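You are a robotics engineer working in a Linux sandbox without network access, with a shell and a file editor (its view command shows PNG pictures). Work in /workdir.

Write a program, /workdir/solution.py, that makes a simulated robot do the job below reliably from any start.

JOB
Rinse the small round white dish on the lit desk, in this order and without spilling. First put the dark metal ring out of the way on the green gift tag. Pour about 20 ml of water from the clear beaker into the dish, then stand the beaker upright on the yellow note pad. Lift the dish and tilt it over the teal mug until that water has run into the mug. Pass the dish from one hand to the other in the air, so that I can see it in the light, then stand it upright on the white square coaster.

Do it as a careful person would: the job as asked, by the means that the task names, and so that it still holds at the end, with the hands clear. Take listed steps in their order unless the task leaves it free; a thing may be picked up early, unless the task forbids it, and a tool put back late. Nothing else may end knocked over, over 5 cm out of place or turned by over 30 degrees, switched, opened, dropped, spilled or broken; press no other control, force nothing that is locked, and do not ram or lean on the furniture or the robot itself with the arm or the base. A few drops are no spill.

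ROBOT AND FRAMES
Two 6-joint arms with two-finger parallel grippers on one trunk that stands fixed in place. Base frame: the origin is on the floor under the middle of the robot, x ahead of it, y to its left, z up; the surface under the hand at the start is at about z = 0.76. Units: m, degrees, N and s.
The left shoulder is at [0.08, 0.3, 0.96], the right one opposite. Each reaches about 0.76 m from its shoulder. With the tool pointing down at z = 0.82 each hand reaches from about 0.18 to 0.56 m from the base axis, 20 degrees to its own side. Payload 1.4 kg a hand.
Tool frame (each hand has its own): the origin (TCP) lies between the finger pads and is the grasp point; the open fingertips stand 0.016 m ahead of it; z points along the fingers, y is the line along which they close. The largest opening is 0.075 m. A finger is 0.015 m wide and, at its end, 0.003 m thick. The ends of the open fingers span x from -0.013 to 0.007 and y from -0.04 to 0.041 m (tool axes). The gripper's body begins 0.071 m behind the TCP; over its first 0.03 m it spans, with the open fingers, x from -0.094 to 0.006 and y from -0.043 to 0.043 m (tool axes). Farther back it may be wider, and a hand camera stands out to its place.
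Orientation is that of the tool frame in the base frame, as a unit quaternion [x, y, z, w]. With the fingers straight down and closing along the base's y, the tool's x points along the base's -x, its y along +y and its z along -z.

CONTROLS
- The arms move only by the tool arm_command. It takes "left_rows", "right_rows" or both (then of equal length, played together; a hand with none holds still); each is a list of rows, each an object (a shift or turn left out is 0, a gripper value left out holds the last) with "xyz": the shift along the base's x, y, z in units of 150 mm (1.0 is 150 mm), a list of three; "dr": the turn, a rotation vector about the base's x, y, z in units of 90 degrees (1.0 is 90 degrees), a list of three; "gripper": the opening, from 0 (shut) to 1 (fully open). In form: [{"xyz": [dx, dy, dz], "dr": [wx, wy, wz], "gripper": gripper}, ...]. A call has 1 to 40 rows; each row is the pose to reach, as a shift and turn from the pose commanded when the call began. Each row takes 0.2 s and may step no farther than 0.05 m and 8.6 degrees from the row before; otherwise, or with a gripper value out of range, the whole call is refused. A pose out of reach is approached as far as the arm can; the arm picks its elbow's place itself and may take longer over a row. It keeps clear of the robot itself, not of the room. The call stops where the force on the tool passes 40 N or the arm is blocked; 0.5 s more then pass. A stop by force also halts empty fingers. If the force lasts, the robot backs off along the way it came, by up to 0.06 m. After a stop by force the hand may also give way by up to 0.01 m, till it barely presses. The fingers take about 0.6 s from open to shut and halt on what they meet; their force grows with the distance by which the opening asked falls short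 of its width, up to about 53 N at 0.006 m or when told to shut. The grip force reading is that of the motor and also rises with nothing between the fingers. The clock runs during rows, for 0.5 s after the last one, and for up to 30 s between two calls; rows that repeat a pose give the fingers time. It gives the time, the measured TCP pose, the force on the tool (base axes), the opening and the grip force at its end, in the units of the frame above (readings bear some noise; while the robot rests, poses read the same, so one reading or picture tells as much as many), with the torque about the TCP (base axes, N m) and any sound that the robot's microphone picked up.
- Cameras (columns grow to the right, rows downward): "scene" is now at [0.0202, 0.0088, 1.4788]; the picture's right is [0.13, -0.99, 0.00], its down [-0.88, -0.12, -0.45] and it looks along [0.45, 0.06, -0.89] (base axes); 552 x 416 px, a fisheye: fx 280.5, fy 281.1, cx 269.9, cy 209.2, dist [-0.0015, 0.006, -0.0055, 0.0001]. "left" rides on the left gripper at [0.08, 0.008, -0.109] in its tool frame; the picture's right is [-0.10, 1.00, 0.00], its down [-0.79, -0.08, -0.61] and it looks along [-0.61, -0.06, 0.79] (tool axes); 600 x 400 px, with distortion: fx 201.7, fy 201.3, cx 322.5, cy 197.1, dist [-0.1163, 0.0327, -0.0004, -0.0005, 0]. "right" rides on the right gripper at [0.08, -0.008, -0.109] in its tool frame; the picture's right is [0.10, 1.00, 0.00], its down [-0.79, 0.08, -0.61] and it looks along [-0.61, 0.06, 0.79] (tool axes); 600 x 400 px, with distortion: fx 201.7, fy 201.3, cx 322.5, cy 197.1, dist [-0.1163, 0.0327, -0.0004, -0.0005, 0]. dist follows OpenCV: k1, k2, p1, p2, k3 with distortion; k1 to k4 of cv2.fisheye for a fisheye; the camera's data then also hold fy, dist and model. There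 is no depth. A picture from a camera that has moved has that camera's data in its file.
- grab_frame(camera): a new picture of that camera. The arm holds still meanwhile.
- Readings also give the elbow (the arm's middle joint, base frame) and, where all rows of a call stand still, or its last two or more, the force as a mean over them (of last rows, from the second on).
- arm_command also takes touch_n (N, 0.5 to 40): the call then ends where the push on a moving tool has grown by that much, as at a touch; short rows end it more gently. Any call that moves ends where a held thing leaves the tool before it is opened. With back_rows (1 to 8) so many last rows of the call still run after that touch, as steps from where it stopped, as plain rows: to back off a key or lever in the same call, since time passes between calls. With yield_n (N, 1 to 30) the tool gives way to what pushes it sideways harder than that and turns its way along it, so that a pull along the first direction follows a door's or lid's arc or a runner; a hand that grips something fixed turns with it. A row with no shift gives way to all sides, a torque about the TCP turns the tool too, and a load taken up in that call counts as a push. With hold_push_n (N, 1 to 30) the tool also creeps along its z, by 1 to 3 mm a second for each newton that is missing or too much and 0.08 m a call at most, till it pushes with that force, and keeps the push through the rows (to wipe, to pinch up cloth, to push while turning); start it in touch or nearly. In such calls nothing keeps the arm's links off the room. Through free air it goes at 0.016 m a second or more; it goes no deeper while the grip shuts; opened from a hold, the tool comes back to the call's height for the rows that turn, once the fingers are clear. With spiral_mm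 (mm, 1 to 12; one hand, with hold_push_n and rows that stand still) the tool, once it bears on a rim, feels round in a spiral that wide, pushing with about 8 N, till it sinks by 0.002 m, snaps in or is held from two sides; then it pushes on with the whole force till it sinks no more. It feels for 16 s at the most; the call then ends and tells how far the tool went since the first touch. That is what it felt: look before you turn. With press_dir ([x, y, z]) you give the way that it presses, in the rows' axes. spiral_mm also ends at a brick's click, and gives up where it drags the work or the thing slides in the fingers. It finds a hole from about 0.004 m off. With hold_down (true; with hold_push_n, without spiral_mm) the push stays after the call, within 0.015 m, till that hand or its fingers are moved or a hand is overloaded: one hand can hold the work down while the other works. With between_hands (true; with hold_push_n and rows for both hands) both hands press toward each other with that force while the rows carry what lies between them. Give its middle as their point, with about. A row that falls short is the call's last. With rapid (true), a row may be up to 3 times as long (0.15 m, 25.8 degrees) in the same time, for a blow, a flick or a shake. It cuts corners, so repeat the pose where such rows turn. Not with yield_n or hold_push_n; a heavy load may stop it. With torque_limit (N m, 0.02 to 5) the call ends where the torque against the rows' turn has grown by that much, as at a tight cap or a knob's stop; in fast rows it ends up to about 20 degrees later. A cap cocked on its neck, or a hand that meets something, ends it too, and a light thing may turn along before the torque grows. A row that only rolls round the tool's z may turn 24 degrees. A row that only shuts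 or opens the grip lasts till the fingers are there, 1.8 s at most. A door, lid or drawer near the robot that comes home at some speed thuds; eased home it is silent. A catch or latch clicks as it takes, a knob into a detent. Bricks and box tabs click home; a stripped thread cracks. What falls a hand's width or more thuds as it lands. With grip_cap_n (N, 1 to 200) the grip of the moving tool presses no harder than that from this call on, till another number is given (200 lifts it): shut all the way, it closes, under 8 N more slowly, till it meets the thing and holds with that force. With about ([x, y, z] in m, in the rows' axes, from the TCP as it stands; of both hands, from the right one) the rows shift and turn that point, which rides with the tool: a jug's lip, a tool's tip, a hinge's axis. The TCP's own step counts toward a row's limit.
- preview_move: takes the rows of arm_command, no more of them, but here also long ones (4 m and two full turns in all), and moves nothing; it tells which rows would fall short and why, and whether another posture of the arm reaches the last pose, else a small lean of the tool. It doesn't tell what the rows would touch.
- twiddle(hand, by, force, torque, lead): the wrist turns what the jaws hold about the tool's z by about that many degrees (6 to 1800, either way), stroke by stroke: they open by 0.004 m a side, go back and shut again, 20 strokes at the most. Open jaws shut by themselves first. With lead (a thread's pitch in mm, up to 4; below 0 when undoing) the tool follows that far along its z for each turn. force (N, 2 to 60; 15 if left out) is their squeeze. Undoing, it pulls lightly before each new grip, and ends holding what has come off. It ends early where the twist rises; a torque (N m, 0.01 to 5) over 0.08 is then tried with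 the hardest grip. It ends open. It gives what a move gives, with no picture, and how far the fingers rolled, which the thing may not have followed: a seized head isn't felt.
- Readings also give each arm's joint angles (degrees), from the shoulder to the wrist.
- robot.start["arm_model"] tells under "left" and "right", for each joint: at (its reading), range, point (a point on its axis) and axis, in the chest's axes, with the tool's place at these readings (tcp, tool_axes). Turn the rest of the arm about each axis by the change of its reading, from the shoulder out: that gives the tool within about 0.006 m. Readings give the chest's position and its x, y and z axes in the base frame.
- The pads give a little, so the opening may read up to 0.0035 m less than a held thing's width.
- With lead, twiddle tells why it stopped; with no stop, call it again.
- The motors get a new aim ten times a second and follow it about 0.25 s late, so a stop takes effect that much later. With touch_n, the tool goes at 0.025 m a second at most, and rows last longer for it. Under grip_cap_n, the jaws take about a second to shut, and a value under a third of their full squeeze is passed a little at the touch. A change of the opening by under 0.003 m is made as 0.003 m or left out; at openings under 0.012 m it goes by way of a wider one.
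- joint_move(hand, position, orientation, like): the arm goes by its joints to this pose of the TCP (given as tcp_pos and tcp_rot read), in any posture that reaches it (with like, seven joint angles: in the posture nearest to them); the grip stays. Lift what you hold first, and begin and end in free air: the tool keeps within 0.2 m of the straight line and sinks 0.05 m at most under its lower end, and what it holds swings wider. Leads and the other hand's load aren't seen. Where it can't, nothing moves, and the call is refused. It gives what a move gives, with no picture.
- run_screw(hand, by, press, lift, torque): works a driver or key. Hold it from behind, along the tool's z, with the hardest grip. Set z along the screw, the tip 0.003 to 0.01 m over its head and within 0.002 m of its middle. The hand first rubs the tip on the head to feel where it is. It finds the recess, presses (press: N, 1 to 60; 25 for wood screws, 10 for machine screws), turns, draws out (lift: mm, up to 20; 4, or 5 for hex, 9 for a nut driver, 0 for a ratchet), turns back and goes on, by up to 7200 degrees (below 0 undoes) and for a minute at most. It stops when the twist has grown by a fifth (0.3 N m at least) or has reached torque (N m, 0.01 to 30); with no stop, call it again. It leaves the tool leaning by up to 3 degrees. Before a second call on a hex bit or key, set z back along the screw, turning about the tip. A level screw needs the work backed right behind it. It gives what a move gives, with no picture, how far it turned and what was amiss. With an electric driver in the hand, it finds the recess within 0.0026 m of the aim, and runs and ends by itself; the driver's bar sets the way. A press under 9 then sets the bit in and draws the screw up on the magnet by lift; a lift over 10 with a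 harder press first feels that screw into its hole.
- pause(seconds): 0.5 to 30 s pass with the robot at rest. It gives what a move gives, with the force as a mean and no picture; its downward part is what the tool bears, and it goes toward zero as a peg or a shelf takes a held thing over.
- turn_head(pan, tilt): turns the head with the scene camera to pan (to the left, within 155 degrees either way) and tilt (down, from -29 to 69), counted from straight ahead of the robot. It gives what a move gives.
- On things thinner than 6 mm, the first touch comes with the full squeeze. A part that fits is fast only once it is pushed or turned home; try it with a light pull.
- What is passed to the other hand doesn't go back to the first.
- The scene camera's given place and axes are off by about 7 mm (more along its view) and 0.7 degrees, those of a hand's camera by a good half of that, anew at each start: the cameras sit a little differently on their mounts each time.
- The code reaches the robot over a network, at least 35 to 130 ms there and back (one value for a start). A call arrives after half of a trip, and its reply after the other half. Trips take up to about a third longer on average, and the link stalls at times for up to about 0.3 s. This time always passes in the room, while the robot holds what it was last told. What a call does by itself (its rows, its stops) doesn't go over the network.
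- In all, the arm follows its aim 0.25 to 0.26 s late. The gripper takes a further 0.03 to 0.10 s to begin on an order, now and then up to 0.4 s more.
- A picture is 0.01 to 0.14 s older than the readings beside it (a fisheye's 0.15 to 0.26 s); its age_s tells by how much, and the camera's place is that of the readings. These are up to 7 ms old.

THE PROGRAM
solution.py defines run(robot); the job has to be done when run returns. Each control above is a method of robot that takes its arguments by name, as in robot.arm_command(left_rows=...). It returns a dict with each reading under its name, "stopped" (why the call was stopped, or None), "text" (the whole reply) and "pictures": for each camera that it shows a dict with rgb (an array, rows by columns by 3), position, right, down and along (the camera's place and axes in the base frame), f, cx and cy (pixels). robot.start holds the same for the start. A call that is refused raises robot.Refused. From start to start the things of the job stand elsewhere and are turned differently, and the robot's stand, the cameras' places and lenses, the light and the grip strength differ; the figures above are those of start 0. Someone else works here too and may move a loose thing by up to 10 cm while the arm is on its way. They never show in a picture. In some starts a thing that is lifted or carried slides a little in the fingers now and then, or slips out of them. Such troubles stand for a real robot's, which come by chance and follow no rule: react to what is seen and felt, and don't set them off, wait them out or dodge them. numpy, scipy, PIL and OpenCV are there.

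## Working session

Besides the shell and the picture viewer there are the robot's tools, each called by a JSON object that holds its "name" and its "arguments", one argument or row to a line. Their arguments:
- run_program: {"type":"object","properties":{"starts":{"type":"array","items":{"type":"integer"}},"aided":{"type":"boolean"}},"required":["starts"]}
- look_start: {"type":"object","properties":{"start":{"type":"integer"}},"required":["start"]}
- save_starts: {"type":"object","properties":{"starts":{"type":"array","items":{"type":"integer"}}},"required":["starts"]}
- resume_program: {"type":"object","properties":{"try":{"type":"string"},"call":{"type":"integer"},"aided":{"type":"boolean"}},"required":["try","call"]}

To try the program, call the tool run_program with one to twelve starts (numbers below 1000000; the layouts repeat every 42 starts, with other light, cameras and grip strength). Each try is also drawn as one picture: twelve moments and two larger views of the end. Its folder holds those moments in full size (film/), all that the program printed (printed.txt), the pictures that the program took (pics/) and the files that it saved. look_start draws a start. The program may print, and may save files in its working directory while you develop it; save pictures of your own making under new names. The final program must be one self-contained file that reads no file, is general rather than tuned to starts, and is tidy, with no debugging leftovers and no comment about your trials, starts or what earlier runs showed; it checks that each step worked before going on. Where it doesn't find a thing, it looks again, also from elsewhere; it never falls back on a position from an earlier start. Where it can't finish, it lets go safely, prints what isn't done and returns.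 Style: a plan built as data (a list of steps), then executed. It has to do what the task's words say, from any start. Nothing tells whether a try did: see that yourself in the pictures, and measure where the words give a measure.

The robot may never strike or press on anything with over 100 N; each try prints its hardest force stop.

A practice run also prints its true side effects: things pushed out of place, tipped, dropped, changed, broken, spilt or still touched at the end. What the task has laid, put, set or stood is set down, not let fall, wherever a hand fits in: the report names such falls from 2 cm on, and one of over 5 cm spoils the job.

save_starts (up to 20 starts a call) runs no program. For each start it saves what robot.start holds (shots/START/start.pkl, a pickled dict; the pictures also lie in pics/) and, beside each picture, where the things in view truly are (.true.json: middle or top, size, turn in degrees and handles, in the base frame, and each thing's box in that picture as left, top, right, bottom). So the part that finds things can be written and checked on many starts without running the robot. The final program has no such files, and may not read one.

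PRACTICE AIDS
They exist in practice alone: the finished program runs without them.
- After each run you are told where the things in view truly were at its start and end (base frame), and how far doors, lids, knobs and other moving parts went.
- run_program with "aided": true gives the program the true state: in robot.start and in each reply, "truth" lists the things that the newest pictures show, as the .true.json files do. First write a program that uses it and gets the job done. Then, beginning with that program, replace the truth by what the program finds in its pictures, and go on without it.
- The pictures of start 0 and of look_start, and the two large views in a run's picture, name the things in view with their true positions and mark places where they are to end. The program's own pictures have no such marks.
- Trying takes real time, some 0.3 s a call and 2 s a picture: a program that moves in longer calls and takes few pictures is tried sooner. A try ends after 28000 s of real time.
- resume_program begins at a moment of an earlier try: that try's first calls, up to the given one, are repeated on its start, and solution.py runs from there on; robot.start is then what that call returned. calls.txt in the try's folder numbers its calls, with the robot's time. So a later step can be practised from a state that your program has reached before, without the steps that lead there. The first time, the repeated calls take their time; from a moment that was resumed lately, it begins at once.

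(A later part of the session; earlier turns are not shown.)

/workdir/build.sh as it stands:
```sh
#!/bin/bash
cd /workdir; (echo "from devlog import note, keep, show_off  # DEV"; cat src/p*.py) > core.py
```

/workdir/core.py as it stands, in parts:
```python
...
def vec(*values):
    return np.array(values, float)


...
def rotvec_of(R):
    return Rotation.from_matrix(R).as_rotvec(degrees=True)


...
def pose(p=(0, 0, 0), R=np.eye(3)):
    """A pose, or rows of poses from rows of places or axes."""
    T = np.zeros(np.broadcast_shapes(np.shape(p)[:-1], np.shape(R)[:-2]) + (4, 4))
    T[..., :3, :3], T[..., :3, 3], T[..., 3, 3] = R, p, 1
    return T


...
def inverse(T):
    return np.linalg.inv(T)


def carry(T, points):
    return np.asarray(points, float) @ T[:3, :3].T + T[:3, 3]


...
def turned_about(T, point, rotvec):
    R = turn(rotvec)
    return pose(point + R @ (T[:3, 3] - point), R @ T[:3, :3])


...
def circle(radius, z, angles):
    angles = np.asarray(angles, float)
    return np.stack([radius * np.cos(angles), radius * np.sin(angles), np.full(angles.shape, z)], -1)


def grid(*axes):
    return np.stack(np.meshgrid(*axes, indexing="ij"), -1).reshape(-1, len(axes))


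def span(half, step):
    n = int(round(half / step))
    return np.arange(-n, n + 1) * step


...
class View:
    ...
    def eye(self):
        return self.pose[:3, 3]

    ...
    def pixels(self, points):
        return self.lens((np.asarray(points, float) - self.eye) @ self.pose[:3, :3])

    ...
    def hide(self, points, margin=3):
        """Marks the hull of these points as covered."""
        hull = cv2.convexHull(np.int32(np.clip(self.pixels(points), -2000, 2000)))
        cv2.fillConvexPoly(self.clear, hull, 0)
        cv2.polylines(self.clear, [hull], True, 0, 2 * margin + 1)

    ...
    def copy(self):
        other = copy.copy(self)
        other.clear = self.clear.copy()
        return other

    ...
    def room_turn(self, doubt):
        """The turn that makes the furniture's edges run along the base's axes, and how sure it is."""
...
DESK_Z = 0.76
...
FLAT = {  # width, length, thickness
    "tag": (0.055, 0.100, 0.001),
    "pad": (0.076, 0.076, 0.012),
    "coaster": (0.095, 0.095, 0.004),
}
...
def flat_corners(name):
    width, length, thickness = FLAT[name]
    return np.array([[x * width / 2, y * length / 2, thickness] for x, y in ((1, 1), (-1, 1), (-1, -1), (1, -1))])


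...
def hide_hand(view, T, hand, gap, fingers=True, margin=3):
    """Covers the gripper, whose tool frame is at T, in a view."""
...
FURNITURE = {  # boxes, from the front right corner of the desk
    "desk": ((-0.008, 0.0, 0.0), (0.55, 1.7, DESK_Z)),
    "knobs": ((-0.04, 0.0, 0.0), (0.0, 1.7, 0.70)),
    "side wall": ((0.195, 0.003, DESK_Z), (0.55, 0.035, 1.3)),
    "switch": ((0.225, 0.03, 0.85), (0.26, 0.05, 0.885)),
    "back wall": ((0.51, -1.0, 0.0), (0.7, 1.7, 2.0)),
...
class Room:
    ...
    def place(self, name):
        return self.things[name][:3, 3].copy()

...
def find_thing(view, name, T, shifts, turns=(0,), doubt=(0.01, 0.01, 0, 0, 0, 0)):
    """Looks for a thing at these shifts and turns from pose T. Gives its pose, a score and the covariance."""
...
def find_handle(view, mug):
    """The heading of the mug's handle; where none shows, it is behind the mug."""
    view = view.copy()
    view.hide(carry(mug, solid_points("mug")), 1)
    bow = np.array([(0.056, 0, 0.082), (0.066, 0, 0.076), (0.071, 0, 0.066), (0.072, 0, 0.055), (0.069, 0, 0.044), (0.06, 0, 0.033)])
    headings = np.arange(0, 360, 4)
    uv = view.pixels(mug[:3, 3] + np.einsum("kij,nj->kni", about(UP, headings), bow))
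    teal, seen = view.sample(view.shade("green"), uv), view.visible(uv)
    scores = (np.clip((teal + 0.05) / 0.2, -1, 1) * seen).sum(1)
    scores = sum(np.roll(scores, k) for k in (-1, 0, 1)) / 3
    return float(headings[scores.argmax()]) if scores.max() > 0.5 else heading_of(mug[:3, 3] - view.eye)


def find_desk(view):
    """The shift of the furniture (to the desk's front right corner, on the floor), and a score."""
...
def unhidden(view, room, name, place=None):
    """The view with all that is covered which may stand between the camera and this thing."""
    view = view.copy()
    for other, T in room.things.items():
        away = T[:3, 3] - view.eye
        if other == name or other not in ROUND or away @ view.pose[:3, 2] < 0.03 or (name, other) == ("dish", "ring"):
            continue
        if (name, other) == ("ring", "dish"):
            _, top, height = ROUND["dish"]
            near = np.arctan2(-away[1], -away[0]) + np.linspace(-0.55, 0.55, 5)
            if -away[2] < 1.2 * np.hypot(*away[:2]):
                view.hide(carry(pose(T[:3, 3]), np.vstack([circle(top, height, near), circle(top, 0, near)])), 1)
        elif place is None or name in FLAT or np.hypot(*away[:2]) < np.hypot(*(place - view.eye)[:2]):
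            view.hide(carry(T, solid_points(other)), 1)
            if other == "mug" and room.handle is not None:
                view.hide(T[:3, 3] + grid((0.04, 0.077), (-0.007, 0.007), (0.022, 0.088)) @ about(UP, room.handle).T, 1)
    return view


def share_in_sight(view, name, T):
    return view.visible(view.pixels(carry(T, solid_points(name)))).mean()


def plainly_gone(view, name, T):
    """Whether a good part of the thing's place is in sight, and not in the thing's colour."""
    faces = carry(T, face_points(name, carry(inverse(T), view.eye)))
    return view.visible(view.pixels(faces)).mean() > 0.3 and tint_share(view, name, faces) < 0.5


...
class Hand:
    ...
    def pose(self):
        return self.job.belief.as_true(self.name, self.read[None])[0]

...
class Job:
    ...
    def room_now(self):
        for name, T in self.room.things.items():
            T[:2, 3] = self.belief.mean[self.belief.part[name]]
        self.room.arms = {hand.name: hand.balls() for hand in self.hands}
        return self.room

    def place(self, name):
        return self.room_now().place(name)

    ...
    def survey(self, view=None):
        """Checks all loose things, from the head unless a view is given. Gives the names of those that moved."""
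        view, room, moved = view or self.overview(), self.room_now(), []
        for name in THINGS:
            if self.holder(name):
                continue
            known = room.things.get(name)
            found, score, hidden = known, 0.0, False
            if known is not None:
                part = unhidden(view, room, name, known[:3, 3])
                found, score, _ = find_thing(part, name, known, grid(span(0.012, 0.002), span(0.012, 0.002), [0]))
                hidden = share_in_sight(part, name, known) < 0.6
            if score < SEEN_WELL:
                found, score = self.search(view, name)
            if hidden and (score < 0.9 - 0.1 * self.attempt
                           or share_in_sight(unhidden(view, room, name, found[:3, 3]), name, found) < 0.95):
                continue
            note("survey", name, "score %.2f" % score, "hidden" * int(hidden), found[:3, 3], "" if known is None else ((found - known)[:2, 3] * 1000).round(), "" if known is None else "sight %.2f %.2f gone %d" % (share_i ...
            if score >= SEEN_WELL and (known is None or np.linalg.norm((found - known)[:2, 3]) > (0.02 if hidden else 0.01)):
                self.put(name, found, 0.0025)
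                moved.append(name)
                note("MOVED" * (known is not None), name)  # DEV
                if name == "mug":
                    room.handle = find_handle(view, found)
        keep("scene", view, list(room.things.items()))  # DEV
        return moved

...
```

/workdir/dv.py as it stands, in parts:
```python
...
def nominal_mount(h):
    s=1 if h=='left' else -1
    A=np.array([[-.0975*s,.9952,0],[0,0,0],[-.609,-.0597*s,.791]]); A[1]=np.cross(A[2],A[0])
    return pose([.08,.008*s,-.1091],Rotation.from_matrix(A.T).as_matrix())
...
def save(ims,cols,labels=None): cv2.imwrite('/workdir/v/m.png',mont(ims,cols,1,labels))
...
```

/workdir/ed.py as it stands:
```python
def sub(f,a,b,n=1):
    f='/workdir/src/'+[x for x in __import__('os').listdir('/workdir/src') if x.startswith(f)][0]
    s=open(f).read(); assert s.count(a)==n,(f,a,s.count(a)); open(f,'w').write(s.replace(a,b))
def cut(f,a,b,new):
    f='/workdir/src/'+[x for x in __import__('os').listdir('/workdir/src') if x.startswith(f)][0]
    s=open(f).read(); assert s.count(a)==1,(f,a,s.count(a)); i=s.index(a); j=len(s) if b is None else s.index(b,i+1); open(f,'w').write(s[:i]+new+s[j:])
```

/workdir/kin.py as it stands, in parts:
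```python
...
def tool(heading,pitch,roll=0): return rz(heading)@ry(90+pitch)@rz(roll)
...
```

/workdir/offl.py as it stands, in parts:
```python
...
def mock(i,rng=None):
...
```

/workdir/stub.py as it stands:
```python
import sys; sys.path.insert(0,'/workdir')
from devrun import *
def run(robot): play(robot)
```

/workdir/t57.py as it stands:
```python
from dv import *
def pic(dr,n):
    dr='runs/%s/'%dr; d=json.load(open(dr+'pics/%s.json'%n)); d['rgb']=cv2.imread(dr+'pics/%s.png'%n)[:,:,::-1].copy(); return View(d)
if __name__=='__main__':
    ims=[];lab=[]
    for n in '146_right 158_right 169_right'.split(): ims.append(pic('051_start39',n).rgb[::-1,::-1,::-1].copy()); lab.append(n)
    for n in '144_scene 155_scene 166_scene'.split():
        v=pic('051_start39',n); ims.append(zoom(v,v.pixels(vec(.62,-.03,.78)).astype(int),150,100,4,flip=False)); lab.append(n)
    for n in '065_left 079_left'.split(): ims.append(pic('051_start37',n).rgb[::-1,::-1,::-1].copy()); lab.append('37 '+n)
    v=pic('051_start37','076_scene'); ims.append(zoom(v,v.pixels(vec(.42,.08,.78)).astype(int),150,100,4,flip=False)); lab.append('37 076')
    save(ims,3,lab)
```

```bash
cd /workdir; python - <<'P'
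from ed import *
sub('p7','''                hidden = share_in_sight(part, name, known) < 0.6
''','''                still_shows = name in FLAT and not plainly_gone(part, name, known)
                hidden = share_in_sight(part, name, known) < (0.95 if still_shows else 0.6)
''')
P
./build.sh; (python t59.py 0 8 > o0.txt &  python t59.py 8 16 > o1.txt; wait); cat o0.txt o1.txt | cut -c1-220 | tr '\n' ';'
cat > t60.py <<'P'
from t57 import *
from offl import *
core.note=lambda *a:None; core.keep=lambda *a,**k:None
dr='051_start39'; v=pic(dr,'006_scene'); R,_=v.room_turn(1.0); v.pose[:3,:3]=R@v.pose[:3,:3]; c,f=find_desk(v); corner=c*vec(1,1,0); v.pose[:3,3]+=corner-c
job=mock(0); job.room.things={}; job.room.corner=corner; job.survey(v); print(corner,{k:(job.place(k)-corner).round(3) for k in job.room.things})
ims=[];lab=[]
for n in '146_right 158_right 169_right'.split():
    w=pic(dr,n); tool=w.pose@inverse(nominal_mount('right')); R,_=w.room_turn(4); w.pose=turned_about(w.pose,tool[:3,3],rotvec_of(R))
    print(n,(w.eye-corner).round(3),(tool[:3,3]-corner).round(3))
    lo,hi=corner+FURNITURE['side wall']
    w.hide(grid(np.linspace(lo[0],hi[0],8),(lo[1],hi[1]),np.linspace(lo[2],hi[2],12)))
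    im=w.rgb[:,:,::-1].copy(); im[w.clear==0,2]//=2
    for p in w.pixels(carry(job.room.things['coaster'],flat_corners('coaster'))): cv2.circle(im,tuple(int(x) for x in p),3,(0,0,255),-1)
    ims.append(im[::-1,::-1].copy()); lab.append(n)
save(ims,3,lab)
P
python t60.py
```

```text
0 end True;1 end True;2 end True;3 end True;4 end True;5 end True;6 end True;7 end True;8 end True;9 end True;10 end True;11 end True;12 end True;13 end True;14 end True;15 end True;[ 0.4014 -0.2483 -0.    ] {'mug': array([0.057, 0.07 , 0.76 ]), 'dish': array([0.071, 0.228, 0.76 ]), 'beaker': array([0.037, 0.335, 0.76 ]), 'ring': array([0.072, 0.228, 0.764]), 'pad': array([0.168, 0.364, 0.76 ]), 'tag': array([0.294, 0.343, 0.76 ]), 'coaster': array([0.262, 0.098, 0.76 ])}
146_right [0.154 0.01  0.924] [0.217 0.093 0.836]
158_right [0.153 0.011 0.927] [0.218 0.092 0.84 ]
169_right [0.145 0.021 0.926] [0.217 0.096 0.839]
```

View /workdir/v/m.png

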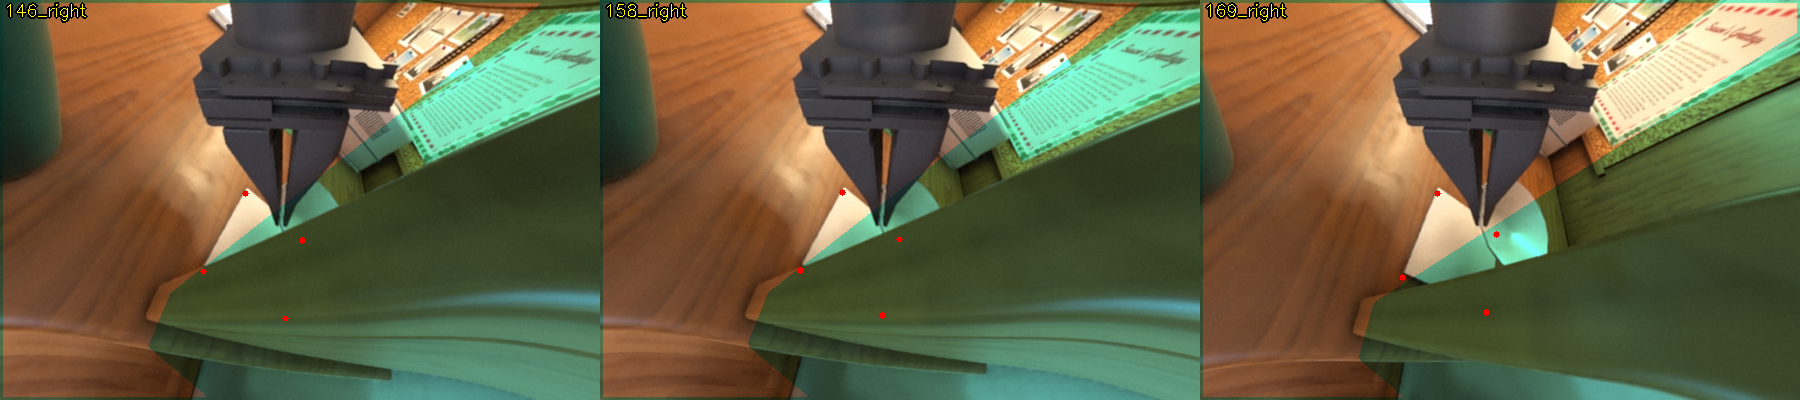

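```bash
cd /workdir; python - <<'P'
from ed import *
sub('p5','''    view = view.copy()
    for other, T in room.things.items():
        away =''','''    view = view.copy()
    near, far = room.corner + FURNITURE["side wall"]
    if place is not None and place[0] > near[0] and view.eye[1] < far[1]:
        for z in np.arange(DESK_Z, view.eye[2], 0.02):
            view.hide(grid((near[0], place[0]), (near[1], far[1]), (z, z + 0.02)))
    for other, T in room.things.items():
        away =''')
sub('p5','''            near = np.arctan2(-away[1], -away[0]) + np.linspace(-0.55, 0.55, 5)
''','''            facing = np.arctan2(-away[1], -away[0]) + np.linspace(-0.55, 0.55, 5)
''')
sub('p5','np.vstack([circle(top, height, near), circle(top, 0, near)])','np.vstack([circle(top, height, facing), circle(top, 0, facing)])')
P
./build.sh
cat > t60.py <<'P'
from t57 import *
from offl import *
core.note=lambda *a:None; core.keep=lambda *a,**k:None
dr='051_start39'; v=pic(dr,'006_scene'); R,_=v.room_turn(1.0); v.pose[:3,:3]=R@v.pose[:3,:3]; c,f=find_desk(v); corner=c*vec(1,1,0); v.pose[:3,3]+=corner-c
job=mock(0); job.room.things={}; job.room.corner=corner; job.survey(v); print(corner,{k:(job.place(k)-corner).round(3) for k in job.room.things})
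del job.room.things['dish']
ims=[];lab=[]
for n in '146_right 158_right 169_right'.split():
    w=pic(dr,n); tool=w.pose@inverse(nominal_mount('right')); R,_=w.room_turn(4); w.pose=turned_about(w.pose,tool[:3,3],rotvec_of(R)); tool=w.pose@inverse(nominal_mount('right'))
    hide_hand(w,tool,'right',.003)
    w=unhidden(w,job.room_now(),'coaster',job.place('coaster'))
    T=job.room.things['coaster']
    f,s,cov=find_thing(w,'coaster',T,grid(span(.021,.0015),span(.021,.0015),span(.004,.004)),(-4,0,4),(.008,.008,.008,0,0,3))
    print(n,s,(f-T)[:3,3].round(4),plainly_gone(w,'coaster',T))
    im=w.rgb[:,:,::-1].copy(); im[w.clear==0,2]//=2
    for p in w.pixels(carry(f,flat_corners('coaster'))): cv2.circle(im,tuple(int(x) for x in p),3,(0,0,255),-1)
    ims.append(im[::-1,::-1].copy()); lab.append(n)
save(ims,3,lab)
P
python t60.py
```

```text
[ 0.4014 -0.2483 -0.    ] {'mug': array([0.057, 0.07 , 0.76 ]), 'dish': array([0.071, 0.228, 0.76 ]), 'beaker': array([0.037, 0.335, 0.76 ]), 'ring': array([0.072, 0.228, 0.764]), 'pad': array([0.168, 0.364, 0.76 ]), 'tag': array([0.294, 0.343, 0.76 ]), 'coaster': array([0.262, 0.098, 0.76 ])}
146_right 0.38336065027021593 [ 0.002   0.0045 -0.0047] False
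158_right 0.44195119072409234 [ 0.0032  0.0077 -0.0059] False
169_right 0.6009533882141114 [-0.0011  0.0032  0.0064] False
```

View /workdir/v/m.png

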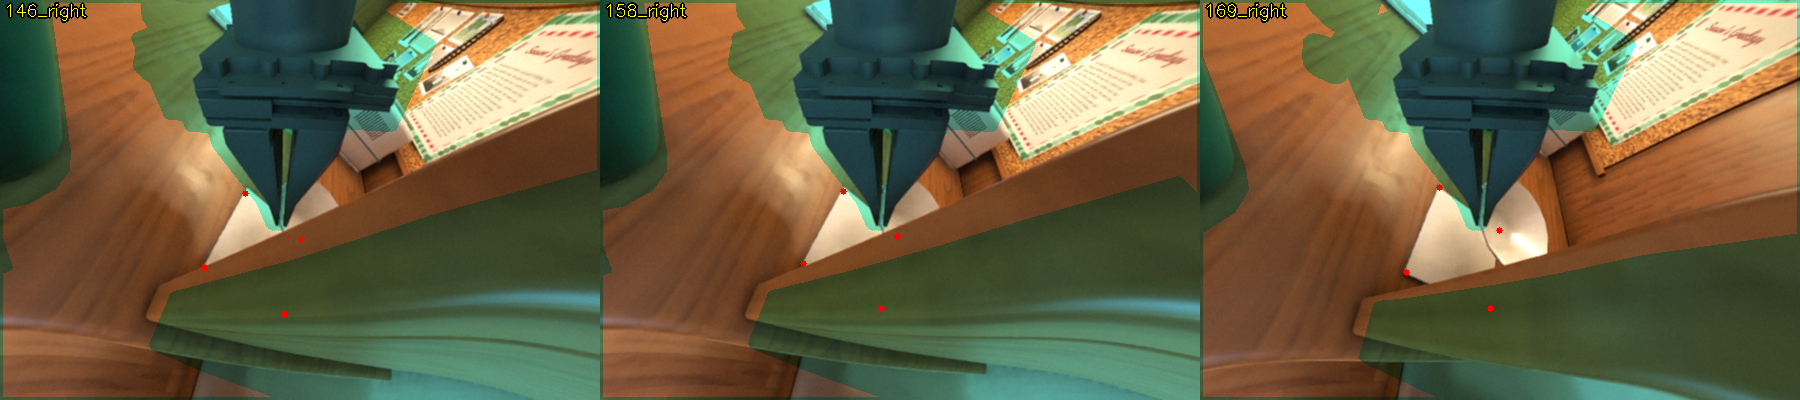

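```bash
cd /workdir; cat > t61.py <<'P'
from t57 import *
from offl import *
core.note=lambda *a:None; core.keep=lambda *a,**k:None
ims=[];lab=[]
for dr in ('051_start39','051_start38','051_start40'):
    v=pic(dr,'006_scene'); R,_=v.room_turn(1.0); v.pose[:3,:3]=R@v.pose[:3,:3]; c,f=find_desk(v); corner=c*vec(1,1,0); v.pose[:3,3]+=corner-c
    lo,hi=corner+FURNITURE['side wall']
    ctr=v.pixels(vec(lo[0],hi[1],.84)).astype(int); K=8; x0,y0=ctr-(40,35)
    im=cv2.resize(v.rgb[y0:y0+70,x0:x0+80,::-1],None,fx=K,fy=K,interpolation=cv2.INTER_CUBIC)
    for y in (lo[1],hi[1]):
        for p in v.pixels(grid((lo[0],),(y,),np.arange(.76,1.1,.02))): cv2.circle(im,tuple(((p-(x0,y0)+.5)*K).astype(int).tolist()),2,(0,255,0),-1)
    for p in v.pixels(grid(np.arange(lo[0],hi[0],.02),(hi[1],),(.76,))): cv2.circle(im,tuple(((p-(x0,y0)+.5)*K).astype(int).tolist()),2,(0,255,0),-1)
    ims.append(im); lab.append(dr)
save(ims,3,lab)
P
python t61.py
```

```text
(no output)
```

View /workdir/v/m.png

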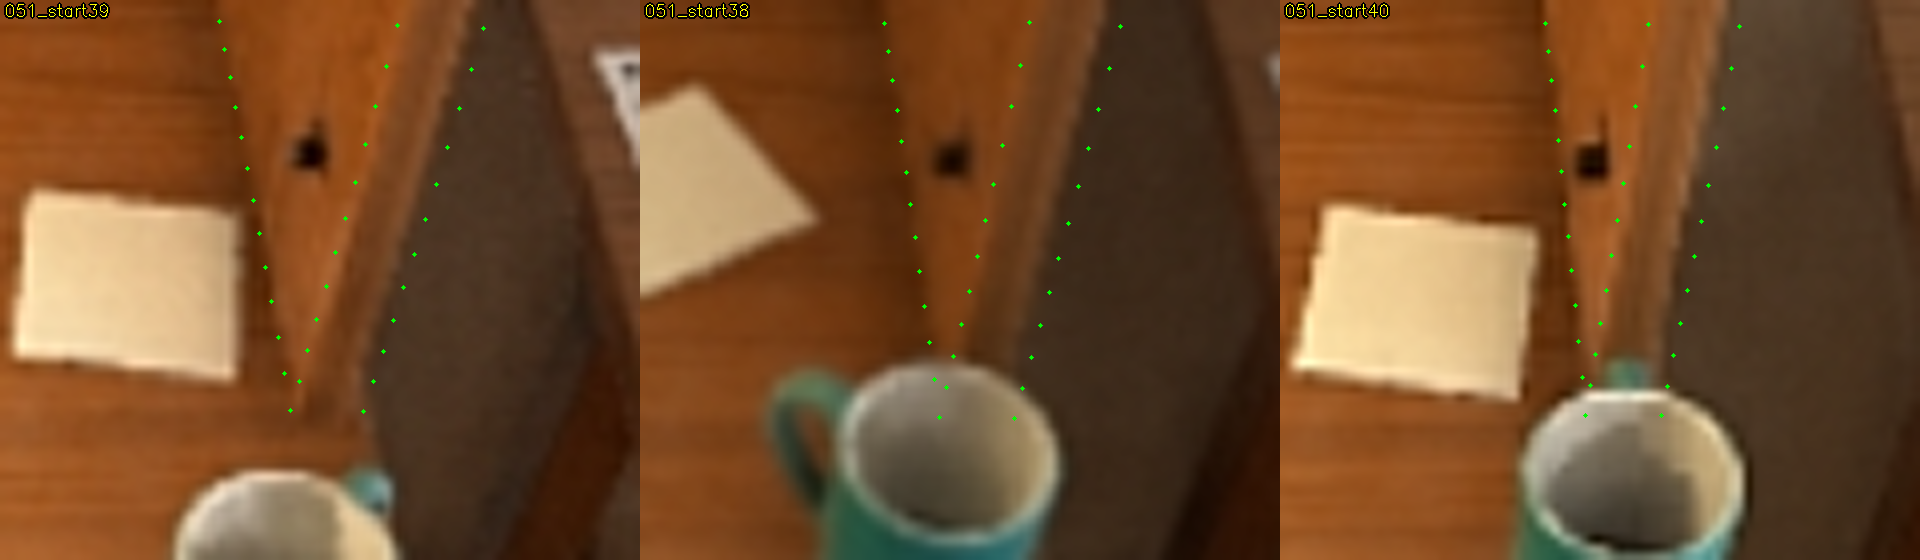

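```bash
cd /workdir; python - <<'P'
from ed import *
sub('p5','(z, z + 0.02)))','(z, z + 0.02)), 8)')
P
./build.sh; cp stub.py solution.py; python t54.py 51:36 51:37 51:38 51:40 51:41 2>&1 | tail
```

```text
51:36 102_left dish score 0.51 pool 21.1 ml
51:37 123_right dish score 1.00 pool 0.0 ml
51:38 110_left dish score 1.00 pool 21.7 ml
51:40 101_right dish score 0.14 pool 0.0 ml
51:41 099_right dish score 1.00 pool 19.0 ml
```

View /workdir/v/m.png

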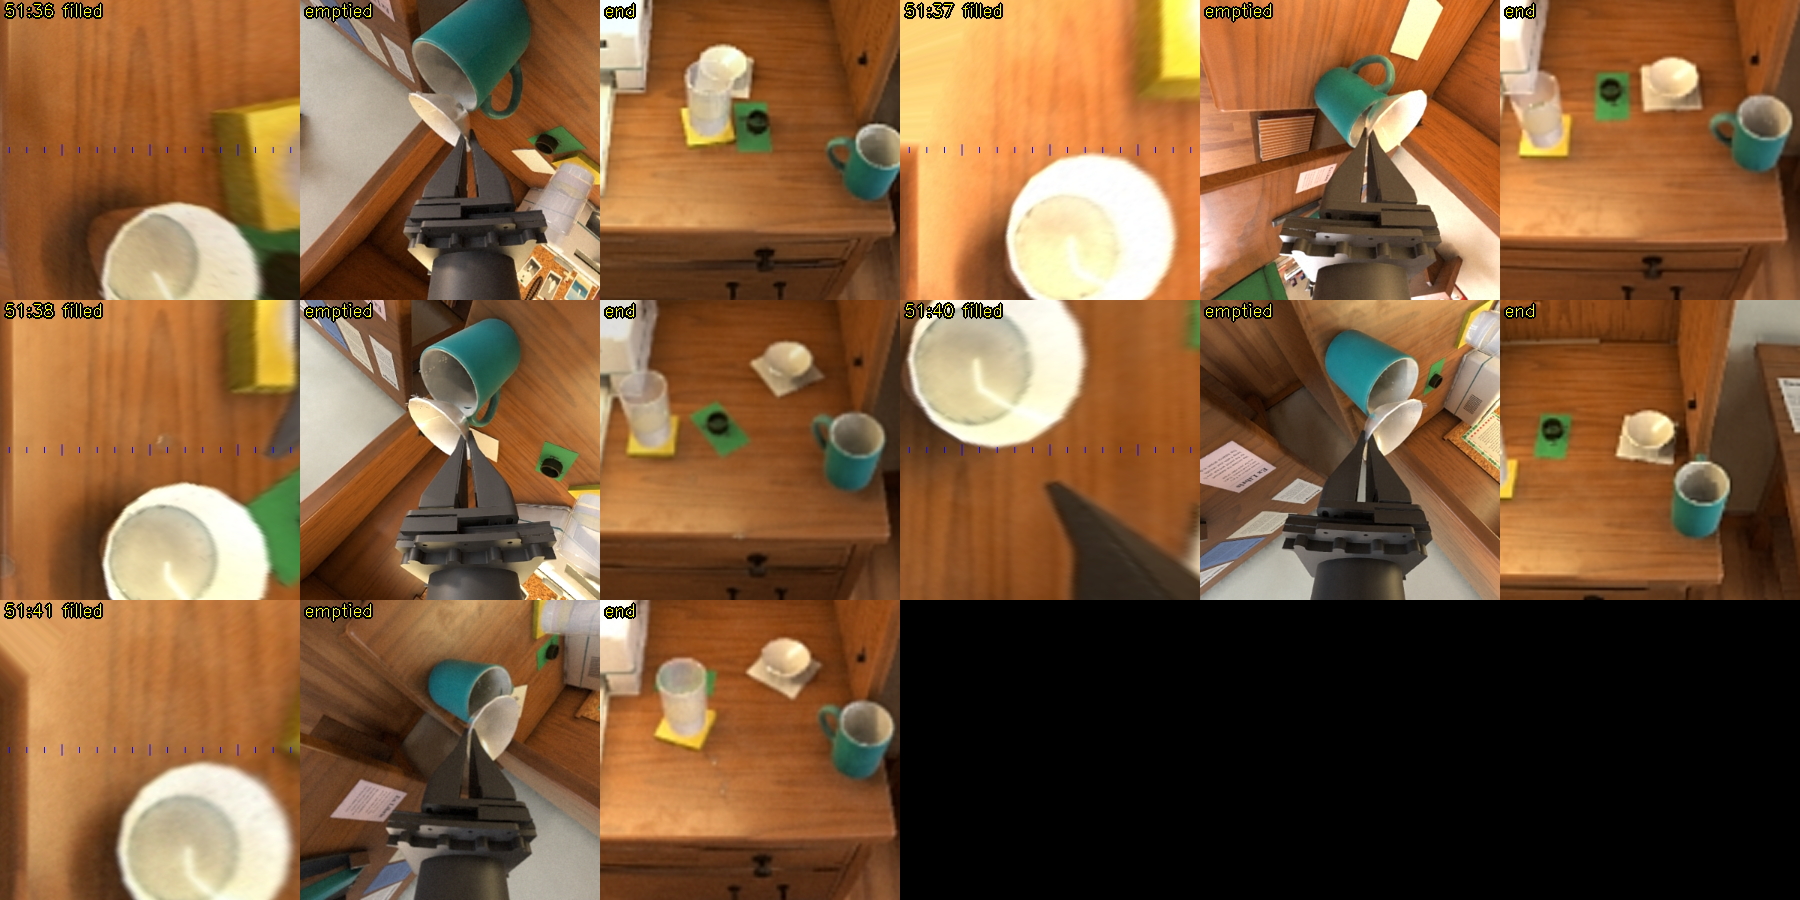

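{"name": "run_program", "arguments": {
  "starts": [249,291,333,247]
}}

```text
start 249: the program ran to its end; ended at 248 s after 132 calls; force stops 0; side effects: none; picture: runs/052_start249/film.png
truly, at the start (base frame, m): napkin ring middle [0.47, -0.02, 0.773], turned -90.0 degrees; gift tag middle [0.691, 0.094, 0.761], turned -87.0 degrees; water beaker middle [0.433, 0.086, 0.815], turned 68.0 degrees; pin dish middle [0.47, -0.02, 0.773], turned -90.0 degrees; note pad middle [0.565, 0.115, 0.766], turned -90.0 degrees; mug middle [0.466, -0.187, 0.807], turned -41.0 degrees; blank coaster middle [0.66, -0.151, 0.762], turned 81.0 degrees; copy paper stack middle [0.587, 0.31, 0.776], turned -90.0 degrees; bookplate middle [0.55, -0.45, 0.761], turned -94.0 degrees; desk light switch middle [0.638, -0.208, 0.866], slid to 0.012 (shut 0.0, open 0.012); printer test page button middle [0.68, 0.415, 0.912], slid to -0.0 (shut 0.0, open 0.002); printer power button middle [0.68, 0.445, 0.912], slid to -0.0 (shut 0.0, open 0.002); stapler head middle [0.518, -0.59, 0.808], turned to -0.0 degrees (shut 0.0, open 12.0); desk top drawer middle [0.597, 0.173, 0.663], slid to 0.0 (shut 0.0, open 0.368); stapler middle [0.52, -0.59, 0.78], turned -90.0 degrees; folded glasses middle [0.48, 0.61, 0.781], turned -140.0 degrees
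truly, at the end (base frame, m): napkin ring middle [0.689, 0.089, 0.77], turned -80.0 degrees; gift tag middle [0.691, 0.094, 0.761], turned -87.0 degrees; water beaker middle [0.568, 0.114, 0.827], turned 69.0 degrees; pin dish middle [0.669, -0.144, 0.777], turned 156.0 degrees; note pad middle [0.565, 0.115, 0.766], turned -90.0 degrees; mug middle [0.466, -0.187, 0.807], turned -41.0 degrees; blank coaster middle [0.66, -0.151, 0.762], turned 81.0 degrees; bookplate middle [0.55, -0.45, 0.761], turned -94.0 degrees; stapler head middle [0.518, -0.59, 0.808], turned to -0.0 degrees (shut 0.0, open 12.0); copy paper stack middle [0.587, 0.31, 0.776], turned -90.0 degrees; stapler middle [0.52, -0.59, 0.78], turned -90.0 degrees; printer test page button middle [0.68, 0.415, 0.912], slid to -0.0 (shut 0.0, open 0.002); printer power button middle [0.68, 0.445, 0.912], slid to -0.0 (shut 0.0, open 0.002); hole punch lever middle [0.537, -0.72, 0.883], turned to -0.0 degrees (shut 0.0, open 32.0)
truly, parts that move: desk light switch slides from 0 (shut) to 12 (open) mm: 12 at the start, 12 to 12 on the way, 12 at the end; printer test page button slides from 0 (shut) to 2 (open) mm: -0 at the start, -0 to -0 on the way, -0 at the end; printer power button slides from 0 (shut) to 2 (open) mm: -0 at the start, -0 to -0 on the way, -0 at the end; stapler head turns from 0 (shut) to 12 (open) degrees: -0 at the start, -0 to -0 on the way, -0 at the end; desk top drawer slides from 0 (shut) to 368 (open) mm: 0 at the start, 0 to 0 on the way, 0 at the end; hole punch lever turns from 0 (shut) to 32 (open) degrees: -0 at the start, -0 to -0 on the way, -0 at the end; desk middle drawer slides from 0 (shut) to 368 (open) mm: 0 at the start, 0 to 0 on the way, 0 at the end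; computer power button slides from 0 (shut) to 2 (open) mm: -0 at the start, -0 to -0 on the way, -0 at the end

start 291: the program ran to its end; ended at 308 s after 156 calls; force stops 0; side effects: none; picture: runs/052_start291/film.png
truly, at the start (base frame, m): napkin ring middle [0.47, -0.02, 0.773], turned -90.0 degrees; gift tag middle [0.691, 0.094, 0.761], turned -87.0 degrees; water beaker middle [0.433, 0.086, 0.815], turned 68.0 degrees; pin dish middle [0.47, -0.02, 0.773], turned -90.0 degrees; note pad middle [0.565, 0.115, 0.766], turned -90.0 degrees; mug middle [0.466, -0.187, 0.807], turned -41.0 degrees; blank coaster middle [0.66, -0.151, 0.762], turned 81.0 degrees; copy paper stack middle [0.587, 0.31, 0.776], turned -90.0 degrees; bookplate middle [0.55, -0.45, 0.761], turned -94.0 degrees; desk light switch middle [0.638, -0.208, 0.866], slid to 0.012 (shut 0.0, open 0.012); printer test page button middle [0.68, 0.415, 0.912], slid to -0.0 (shut 0.0, open 0.002); printer power button middle [0.68, 0.445, 0.912], slid to -0.0 (shut 0.0, open 0.002); stapler head middle [0.518, -0.59, 0.808], turned to -0.0 degrees (shut 0.0, open 12.0); desk top drawer middle [0.597, 0.173, 0.663], slid to 0.0 (shut 0.0, open 0.368); stapler middle [0.52, -0.59, 0.78], turned -90.0 degrees; folded glasses middle [0.48, 0.61, 0.781], turned -140.0 degrees
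truly, at the end (base frame, m): napkin ring middle [0.683, 0.087, 0.77], turned -74.0 degrees; gift tag middle [0.691, 0.094, 0.761], turned -87.0 degrees; water beaker middle [0.568, 0.116, 0.827], turned 96.0 degrees; pin dish middle [0.676, -0.14, 0.777], turned 144.0 degrees; note pad middle [0.565, 0.115, 0.766], turned -90.0 degrees; mug middle [0.559, -0.15, 0.807], turned -36.0 degrees; blank coaster middle [0.66, -0.151, 0.762], turned 81.0 degrees; bookplate middle [0.55, -0.45, 0.761], turned -94.0 degrees; stapler head middle [0.518, -0.59, 0.808], turned to -0.0 degrees (shut 0.0, open 12.0); copy paper stack middle [0.587, 0.31, 0.776], turned -90.0 degrees; stapler middle [0.52, -0.59, 0.78], turned -90.0 degrees; printer test page button middle [0.68, 0.415, 0.912], slid to -0.0 (shut 0.0, open 0.002); printer power button middle [0.68, 0.445, 0.912], slid to -0.0 (shut 0.0, open 0.002); hole punch lever middle [0.537, -0.72, 0.883], turned to -0.0 degrees (shut 0.0, open 32.0)
truly, parts that move: desk light switch slides from 0 (shut) to 12 (open) mm: 12 at the start, 12 to 12 on the way, 12 at the end; printer test page button slides from 0 (shut) to 2 (open) mm: -0 at the start, -0 to -0 on the way, -0 at the end; printer power button slides from 0 (shut) to 2 (open) mm: -0 at the start, -0 to -0 on the way, -0 at the end; stapler head turns from 0 (shut) to 12 (open) degrees: -0 at the start, -0 to -0 on the way, -0 at the end; desk top drawer slides from 0 (shut) to 368 (open) mm: 0 at the start, 0 to 0 on the way, 0 at the end; hole punch lever turns from 0 (shut) to 32 (open) degrees: -0 at the start, -0 to -0 on the way, -0 at the end; desk middle drawer slides from 0 (shut) to 368 (open) mm: 0 at the start, 0 to 0 on the way, 0 at the end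; computer power button slides from 0 (shut) to 2 (open) mm: -0 at the start, -0 to -0 on the way, -0 at the end
Setback in 'pour 20 ml into the dish': the beaker has slid in the fingers.

start 333: the program ran to its end; ended at 238 s after 131 calls; force stops 0; side effects: none; picture: runs/052_start333/film.png
truly, at the start (base frame, m): napkin ring middle [0.47, -0.02, 0.773], turned -90.0 degrees; gift tag middle [0.691, 0.094, 0.761], turned -87.0 degrees; water beaker middle [0.433, 0.086, 0.815], turned 68.0 degrees; pin dish middle [0.47, -0.02, 0.773], turned -90.0 degrees; note pad middle [0.565, 0.115, 0.766], turned -90.0 degrees; mug middle [0.466, -0.187, 0.807], turned -41.0 degrees; blank coaster middle [0.66, -0.151, 0.762], turned 81.0 degrees; copy paper stack middle [0.587, 0.31, 0.776], turned -90.0 degrees; bookplate middle [0.55, -0.45, 0.761], turned -94.0 degrees; desk light switch middle [0.638, -0.208, 0.866], slid to 0.012 (shut 0.0, open 0.012); printer test page button middle [0.68, 0.415, 0.912], slid to -0.0 (shut 0.0, open 0.002); printer power button middle [0.68, 0.445, 0.912], slid to -0.0 (shut 0.0, open 0.002); stapler head middle [0.518, -0.59, 0.808], turned to -0.0 degrees (shut 0.0, open 12.0); desk top drawer middle [0.597, 0.173, 0.663], slid to 0.0 (shut 0.0, open 0.368); stapler middle [0.52, -0.59, 0.78], turned -90.0 degrees; folded glasses middle [0.48, 0.61, 0.781], turned -140.0 degrees
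truly, at the end (base frame, m): napkin ring middle [0.682, 0.087, 0.77], turned -81.0 degrees; gift tag middle [0.691, 0.094, 0.761], turned -87.0 degrees; water beaker middle [0.567, 0.115, 0.827], turned 68.0 degrees; pin dish middle [0.664, -0.151, 0.777], turned 156.0 degrees; note pad middle [0.565, 0.115, 0.766], turned -90.0 degrees; mug middle [0.466, -0.187, 0.807], turned -41.0 degrees; blank coaster middle [0.66, -0.151, 0.762], turned 81.0 degrees; bookplate middle [0.55, -0.45, 0.761], turned -94.0 degrees; stapler head middle [0.518, -0.59, 0.808], turned to -0.0 degrees (shut 0.0, open 12.0); copy paper stack middle [0.587, 0.31, 0.776], turned -90.0 degrees; stapler middle [0.52, -0.59, 0.78], turned -90.0 degrees; printer test page button middle [0.68, 0.415, 0.912], slid to -0.0 (shut 0.0, open 0.002); printer power button middle [0.68, 0.445, 0.912], slid to -0.0 (shut 0.0, open 0.002); hole punch lever middle [0.537, -0.72, 0.883], turned to -0.0 degrees (shut 0.0, open 32.0)
truly, parts that move: desk light switch slides from 0 (shut) to 12 (open) mm: 12 at the start, 12 to 12 on the way, 12 at the end; printer test page button slides from 0 (shut) to 2 (open) mm: -0 at the start, -0 to -0 on the way, -0 at the end; printer power button slides from 0 (shut) to 2 (open) mm: -0 at the start, -0 to -0 on the way, -0 at the end; stapler head turns from 0 (shut) to 12 (open) degrees: -0 at the start, -0 to -0 on the way, -0 at the end; desk top drawer slides from 0 (shut) to 368 (open) mm: 0 at the start, 0 to 0 on the way, 0 at the end; hole punch lever turns from 0 (shut) to 32 (open) degrees: -0 at the start, -0 to -0 on the way, -0 at the end; desk middle drawer slides from 0 (shut) to 368 (open) mm: 0 at the start, 0 to 0 on the way, 0 at the end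; computer power button slides from 0 (shut) to 2 (open) mm: -0 at the start, -0 to -0 on the way, -0 at the end

start 247: the program ran to its end; ended at 223 s after 128 calls; force stops 0; side effects: none; picture: runs/052_start247/film.png
truly, at the start (base frame, m): napkin ring middle [0.42, 0.03, 0.773], turned -90.0 degrees; gift tag middle [0.6, 0.062, 0.761], turned 91.0 degrees; water beaker middle [0.369, 0.133, 0.815], turned -89.0 degrees; pin dish middle [0.42, 0.03, 0.773], turned -90.0 degrees; note pad middle [0.515, 0.165, 0.766], turned -90.0 degrees; mug middle [0.493, -0.146, 0.807], turned 80.0 degrees; blank coaster middle [0.618, -0.035, 0.762], turned 4.0 degrees; copy paper stack middle [0.537, 0.36, 0.776], turned -90.0 degrees; bookplate middle [0.5, -0.4, 0.761], turned -94.0 degrees; desk light switch middle [0.588, -0.158, 0.866], slid to 0.012 (shut 0.0, open 0.012); stapler head middle [0.468, -0.54, 0.808], turned to -0.0 degrees (shut 0.0, open 12.0); desk top drawer middle [0.547, 0.223, 0.663], slid to 0.0 (shut 0.0, open 0.368); stapler middle [0.47, -0.54, 0.78], turned -90.0 degrees; printer test page button middle [0.63, 0.465, 0.912], slid to -0.0 (shut 0.0, open 0.002); printer power button middle [0.63, 0.495, 0.912], slid to -0.0 (shut 0.0, open 0.002); printer middle [0.611, 0.36, 0.834], turned -90.0 degrees
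truly, at the end (base frame, m): napkin ring middle [0.603, 0.056, 0.77], turned -104.0 degrees; gift tag middle [0.6, 0.062, 0.761], turned 91.0 degrees; water beaker middle [0.516, 0.166, 0.827], turned -40.0 degrees; pin dish middle [0.617, -0.035, 0.777], turned 0.0 degrees; note pad middle [0.515, 0.165, 0.766], turned -90.0 degrees; mug middle [0.493, -0.146, 0.807], turned 80.0 degrees; blank coaster middle [0.618, -0.035, 0.762], turned 3.0 degrees; stapler head middle [0.468, -0.54, 0.808], turned to -0.0 degrees (shut 0.0, open 12.0); bookplate middle [0.5, -0.4, 0.761], turned -94.0 degrees; copy paper stack middle [0.537, 0.36, 0.776], turned -90.0 degrees; stapler middle [0.47, -0.54, 0.78], turned -90.0 degrees; printer test page button middle [0.63, 0.465, 0.912], slid to -0.0 (shut 0.0, open 0.002); printer power button middle [0.63, 0.495, 0.912], slid to -0.0 (shut 0.0, open 0.002); hole punch lever middle [0.487, -0.67, 0.883], turned to -0.0 degrees (shut 0.0, open 32.0); desk light switch middle [0.588, -0.158, 0.866], slid to 0.012 (shut 0.0, open 0.012); hole punch ram middle [0.51, -0.67, 0.797], slid to -0.0 (shut 0.0, open 0.016)
truly, parts that move: desk light switch slides from 0 (shut) to 12 (open) mm: 12 at the start, 12 to 12 on the way, 12 at the end; stapler head turns from 0 (shut) to 12 (open) degrees: -0 at the start, -0 to -0 on the way, -0 at the end; desk top drawer slides from 0 (shut) to 368 (open) mm: 0 at the start, 0 to 0 on the way, 0 at the end; printer test page button slides from 0 (shut) to 2 (open) mm: -0 at the start, -0 to -0 on the way, -0 at the end; printer power button slides from 0 (shut) to 2 (open) mm: -0 at the start, -0 to -0 on the way, -0 at the end; hole punch lever turns from 0 (shut) to 32 (open) degrees: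 -0 at the start, -0 to -0 on the way, -0 at the end; hole punch ram slides from 0 (shut) to 16 (open) mm: -0 at the start, -0 to -0 on the way, -0 at the end; desk middle drawer slides from 0 (shut) to 368 (open) mm: 0 at the start, 0 to 0 on the way, 0 at the end
```

```bash
cd /workdir; for s in 249 291 333 247; do echo == $s; grep -E "LEVEL|POURED|SETBACK|MOVED|hidden |held .* beaker|spot right coaster|spot left coaster" runs/052_start$s/log.txt | grep -v "^survey" | cut -c1-150; done
```

```text
== 249
held left beaker score 0.81 moved [-0.6 -0.4  2.2] [-0.  -0.2 -0. ] gap 0.0682
held left beaker score 0.80 moved [0. 0. 0.] [0. 0. 0.] gap 0.0682
held left beaker score 0.77 moved [0. 0. 0.] [0. 0. 0.] gap 0.0682
LEVEL 50.5 margin 0.68 ml 141.1 pool 0.0
held left beaker score 0.63 moved [0. 0. 0.] [0. 0. 0.] gap 0.0682
LEVEL 50.5 margin 0.65 ml 141.0 pool 0.0
held left beaker score 0.82 moved [-0.6 -0.1  0.7] [-0.  -0.3 -0. ] gap 0.0682
held left beaker score 0.78 moved [ 0.4  0.1 -0.6] [-0.   0.3  0. ] gap 0.0682
LEVEL 44.7 margin 0.72 ml 123.1 pool 18.0
POURED 18.0 trim 0.2
held left beaker score 0.67 moved [0. 0. 0.] [0. 0. 0.] gap 0.0682
held left beaker score 0.85 moved [ 0.7 -0.1 -0.8] [-0.  -0.4  0.1] gap 0.0671
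spot right coaster score 0.96 off [ 5.5  9.4 -9.8] sd [0.8 1.4 1.7]
spot right coaster score 0.63 off [ 2.7  6.7 -3.1] sd [3.1 3.4 6.6]
== 291
MOVED mug
held left beaker score 0.77 moved [29.5  1.9  5. ] [-0.6  2.   1.2] gap 0.0676
held left beaker score 0.77 moved [0. 0. 0.] [0. 0. 0.] gap 0.0676
held left beaker score 0.65 moved [ 1.7 -2.2  3. ] [ 0.6 -1.9 -1.1] gap 0.067
SETBACK pour 20 ml into the dish the beaker has slid in the fingers
held left beaker score 0.75 moved [-0.6  0.1  0.8] [-0.   0.1  0. ] gap 0.0681
held left beaker score 0.75 moved [0. 0. 0.] [0. 0. 0.] gap 0.0681
held left beaker score 0.57 moved [0. 0. 0.] [0. 0. 0.] gap 0.0681
LEVEL 43.0 margin 0.49 ml 117.7 pool 0.0
held left beaker score 0.53 moved [0. 0. 0.] [0. 0. 0.] gap 0.0681
LEVEL 43.1 margin 0.47 ml 118.1 pool 0.0
held left beaker score 0.78 moved [-0.2 -0.   0.8] [ 0.  -1.4 -0.1] gap 0.067
held left beaker score 0.63 moved [ 0.3  0.2 -0.2] [-0.   0.1  0. ] gap 0.067
LEVEL 37.4 margin 0.44 ml 100.7 pool 18.5
POURED 18.0 trim 0.2
held left beaker score 0.59 moved [0. 0. 0.] [0. 0. 0.] gap 0.067
held left beaker score 0.79 moved [0. 0. 0.] [0. 0. 0.] gap 0.067
spot right coaster score 0.82 off [ 1.5 -0.6  0.5] sd [0.6 0.1 0.5]
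spot right coaster score 0.81 off [ 1.3  0.4 -0.8] sd [0.6 0.2 0.5]
spot right coaster score 0.66 off [ 1.3  0.3 -1.9] sd [0.8 0.2 0.9]
== 333
held left beaker score 0.73 moved [-0.5 -0.4  2. ] [-0.  -0.5  0. ] gap 0.0681
held left beaker score 0.75 moved [0. 0. 0.] [0. 0. 0.] gap 0.0681
held left beaker score 0.64 moved [0. 0. 0.] [0. 0. 0.] gap 0.0681
LEVEL 49.0 margin 1.10 ml 136.4 pool 0.0
held left beaker score 0.61 moved [0. 0. 0.] [0. 0. 0.] gap 0.0681
LEVEL 48.9 margin 0.80 ml 136.1 pool 0.0
held left beaker score 0.90 moved [0. 0. 0.] [0. 0. 0.] gap 0.0681
held left beaker score 0.66 moved [0. 0. 0.] [0. 0. 0.] gap 0.0681
LEVEL 42.5 margin 0.52 ml 116.4 pool 19.5
POURED 19.7 trim -0.1
held left beaker score 0.70 moved [0. 0. 0.] [0. 0. 0.] gap 0.0681
held left beaker score 0.81 moved [-0.2 -0.3  1. ] [ 0.1 -0.6 -0.1] gap 0.0681
spot right coaster score 1.00 off [ 3.3  0.4 -1.9] sd [0.4 0.4 0.7]
spot right coaster score 0.69 off [ 1.2  3.4 -2.3] sd [1.  0.6 2.2]
== 247
held left beaker score 0.62 moved [-2.1 -0.2  2.4] [-0.  -0.7  0. ] gap 0.0683
held left beaker score 0.65 moved [0. 0. 0.] [0. 0. 0.] gap 0.0683
held left beaker score 0.64 moved [0. 0. 0.] [0. 0. 0.] gap 0.0683
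LEVEL 55.1 margin 0.50 ml 155.4 pool 0.0
held left beaker score 0.57 moved [0. 0. 0.] [0. 0. 0.] gap 0.0683
LEVEL 55.1 margin 0.61 ml 155.7 pool 0.0
held left beaker score 0.81 moved [0. 0. 0.] [0. 0. 0.] gap 0.0683
held left beaker score 0.61 moved [0. 0. 0.] [0. 0. 0.] gap 0.0683
LEVEL 48.6 margin 0.96 ml 135.3 pool 19.5
POURED 19.9 trim -0.2
held left beaker score 0.73 moved [0. 0. 0.] [0. 0. 0.] gap 0.0683
held left beaker score 0.80 moved [0. 0. 0.] [0. 0. 0.] gap 0.0683
spot left coaster score 1.00 off [ 2.3 -2.3 -2.5] sd [0.4 0.2 0.5]
spot left coaster score 1.00 off [ 1.2 -0.2 -1.4] sd [0.4 0.2 0.5]
```

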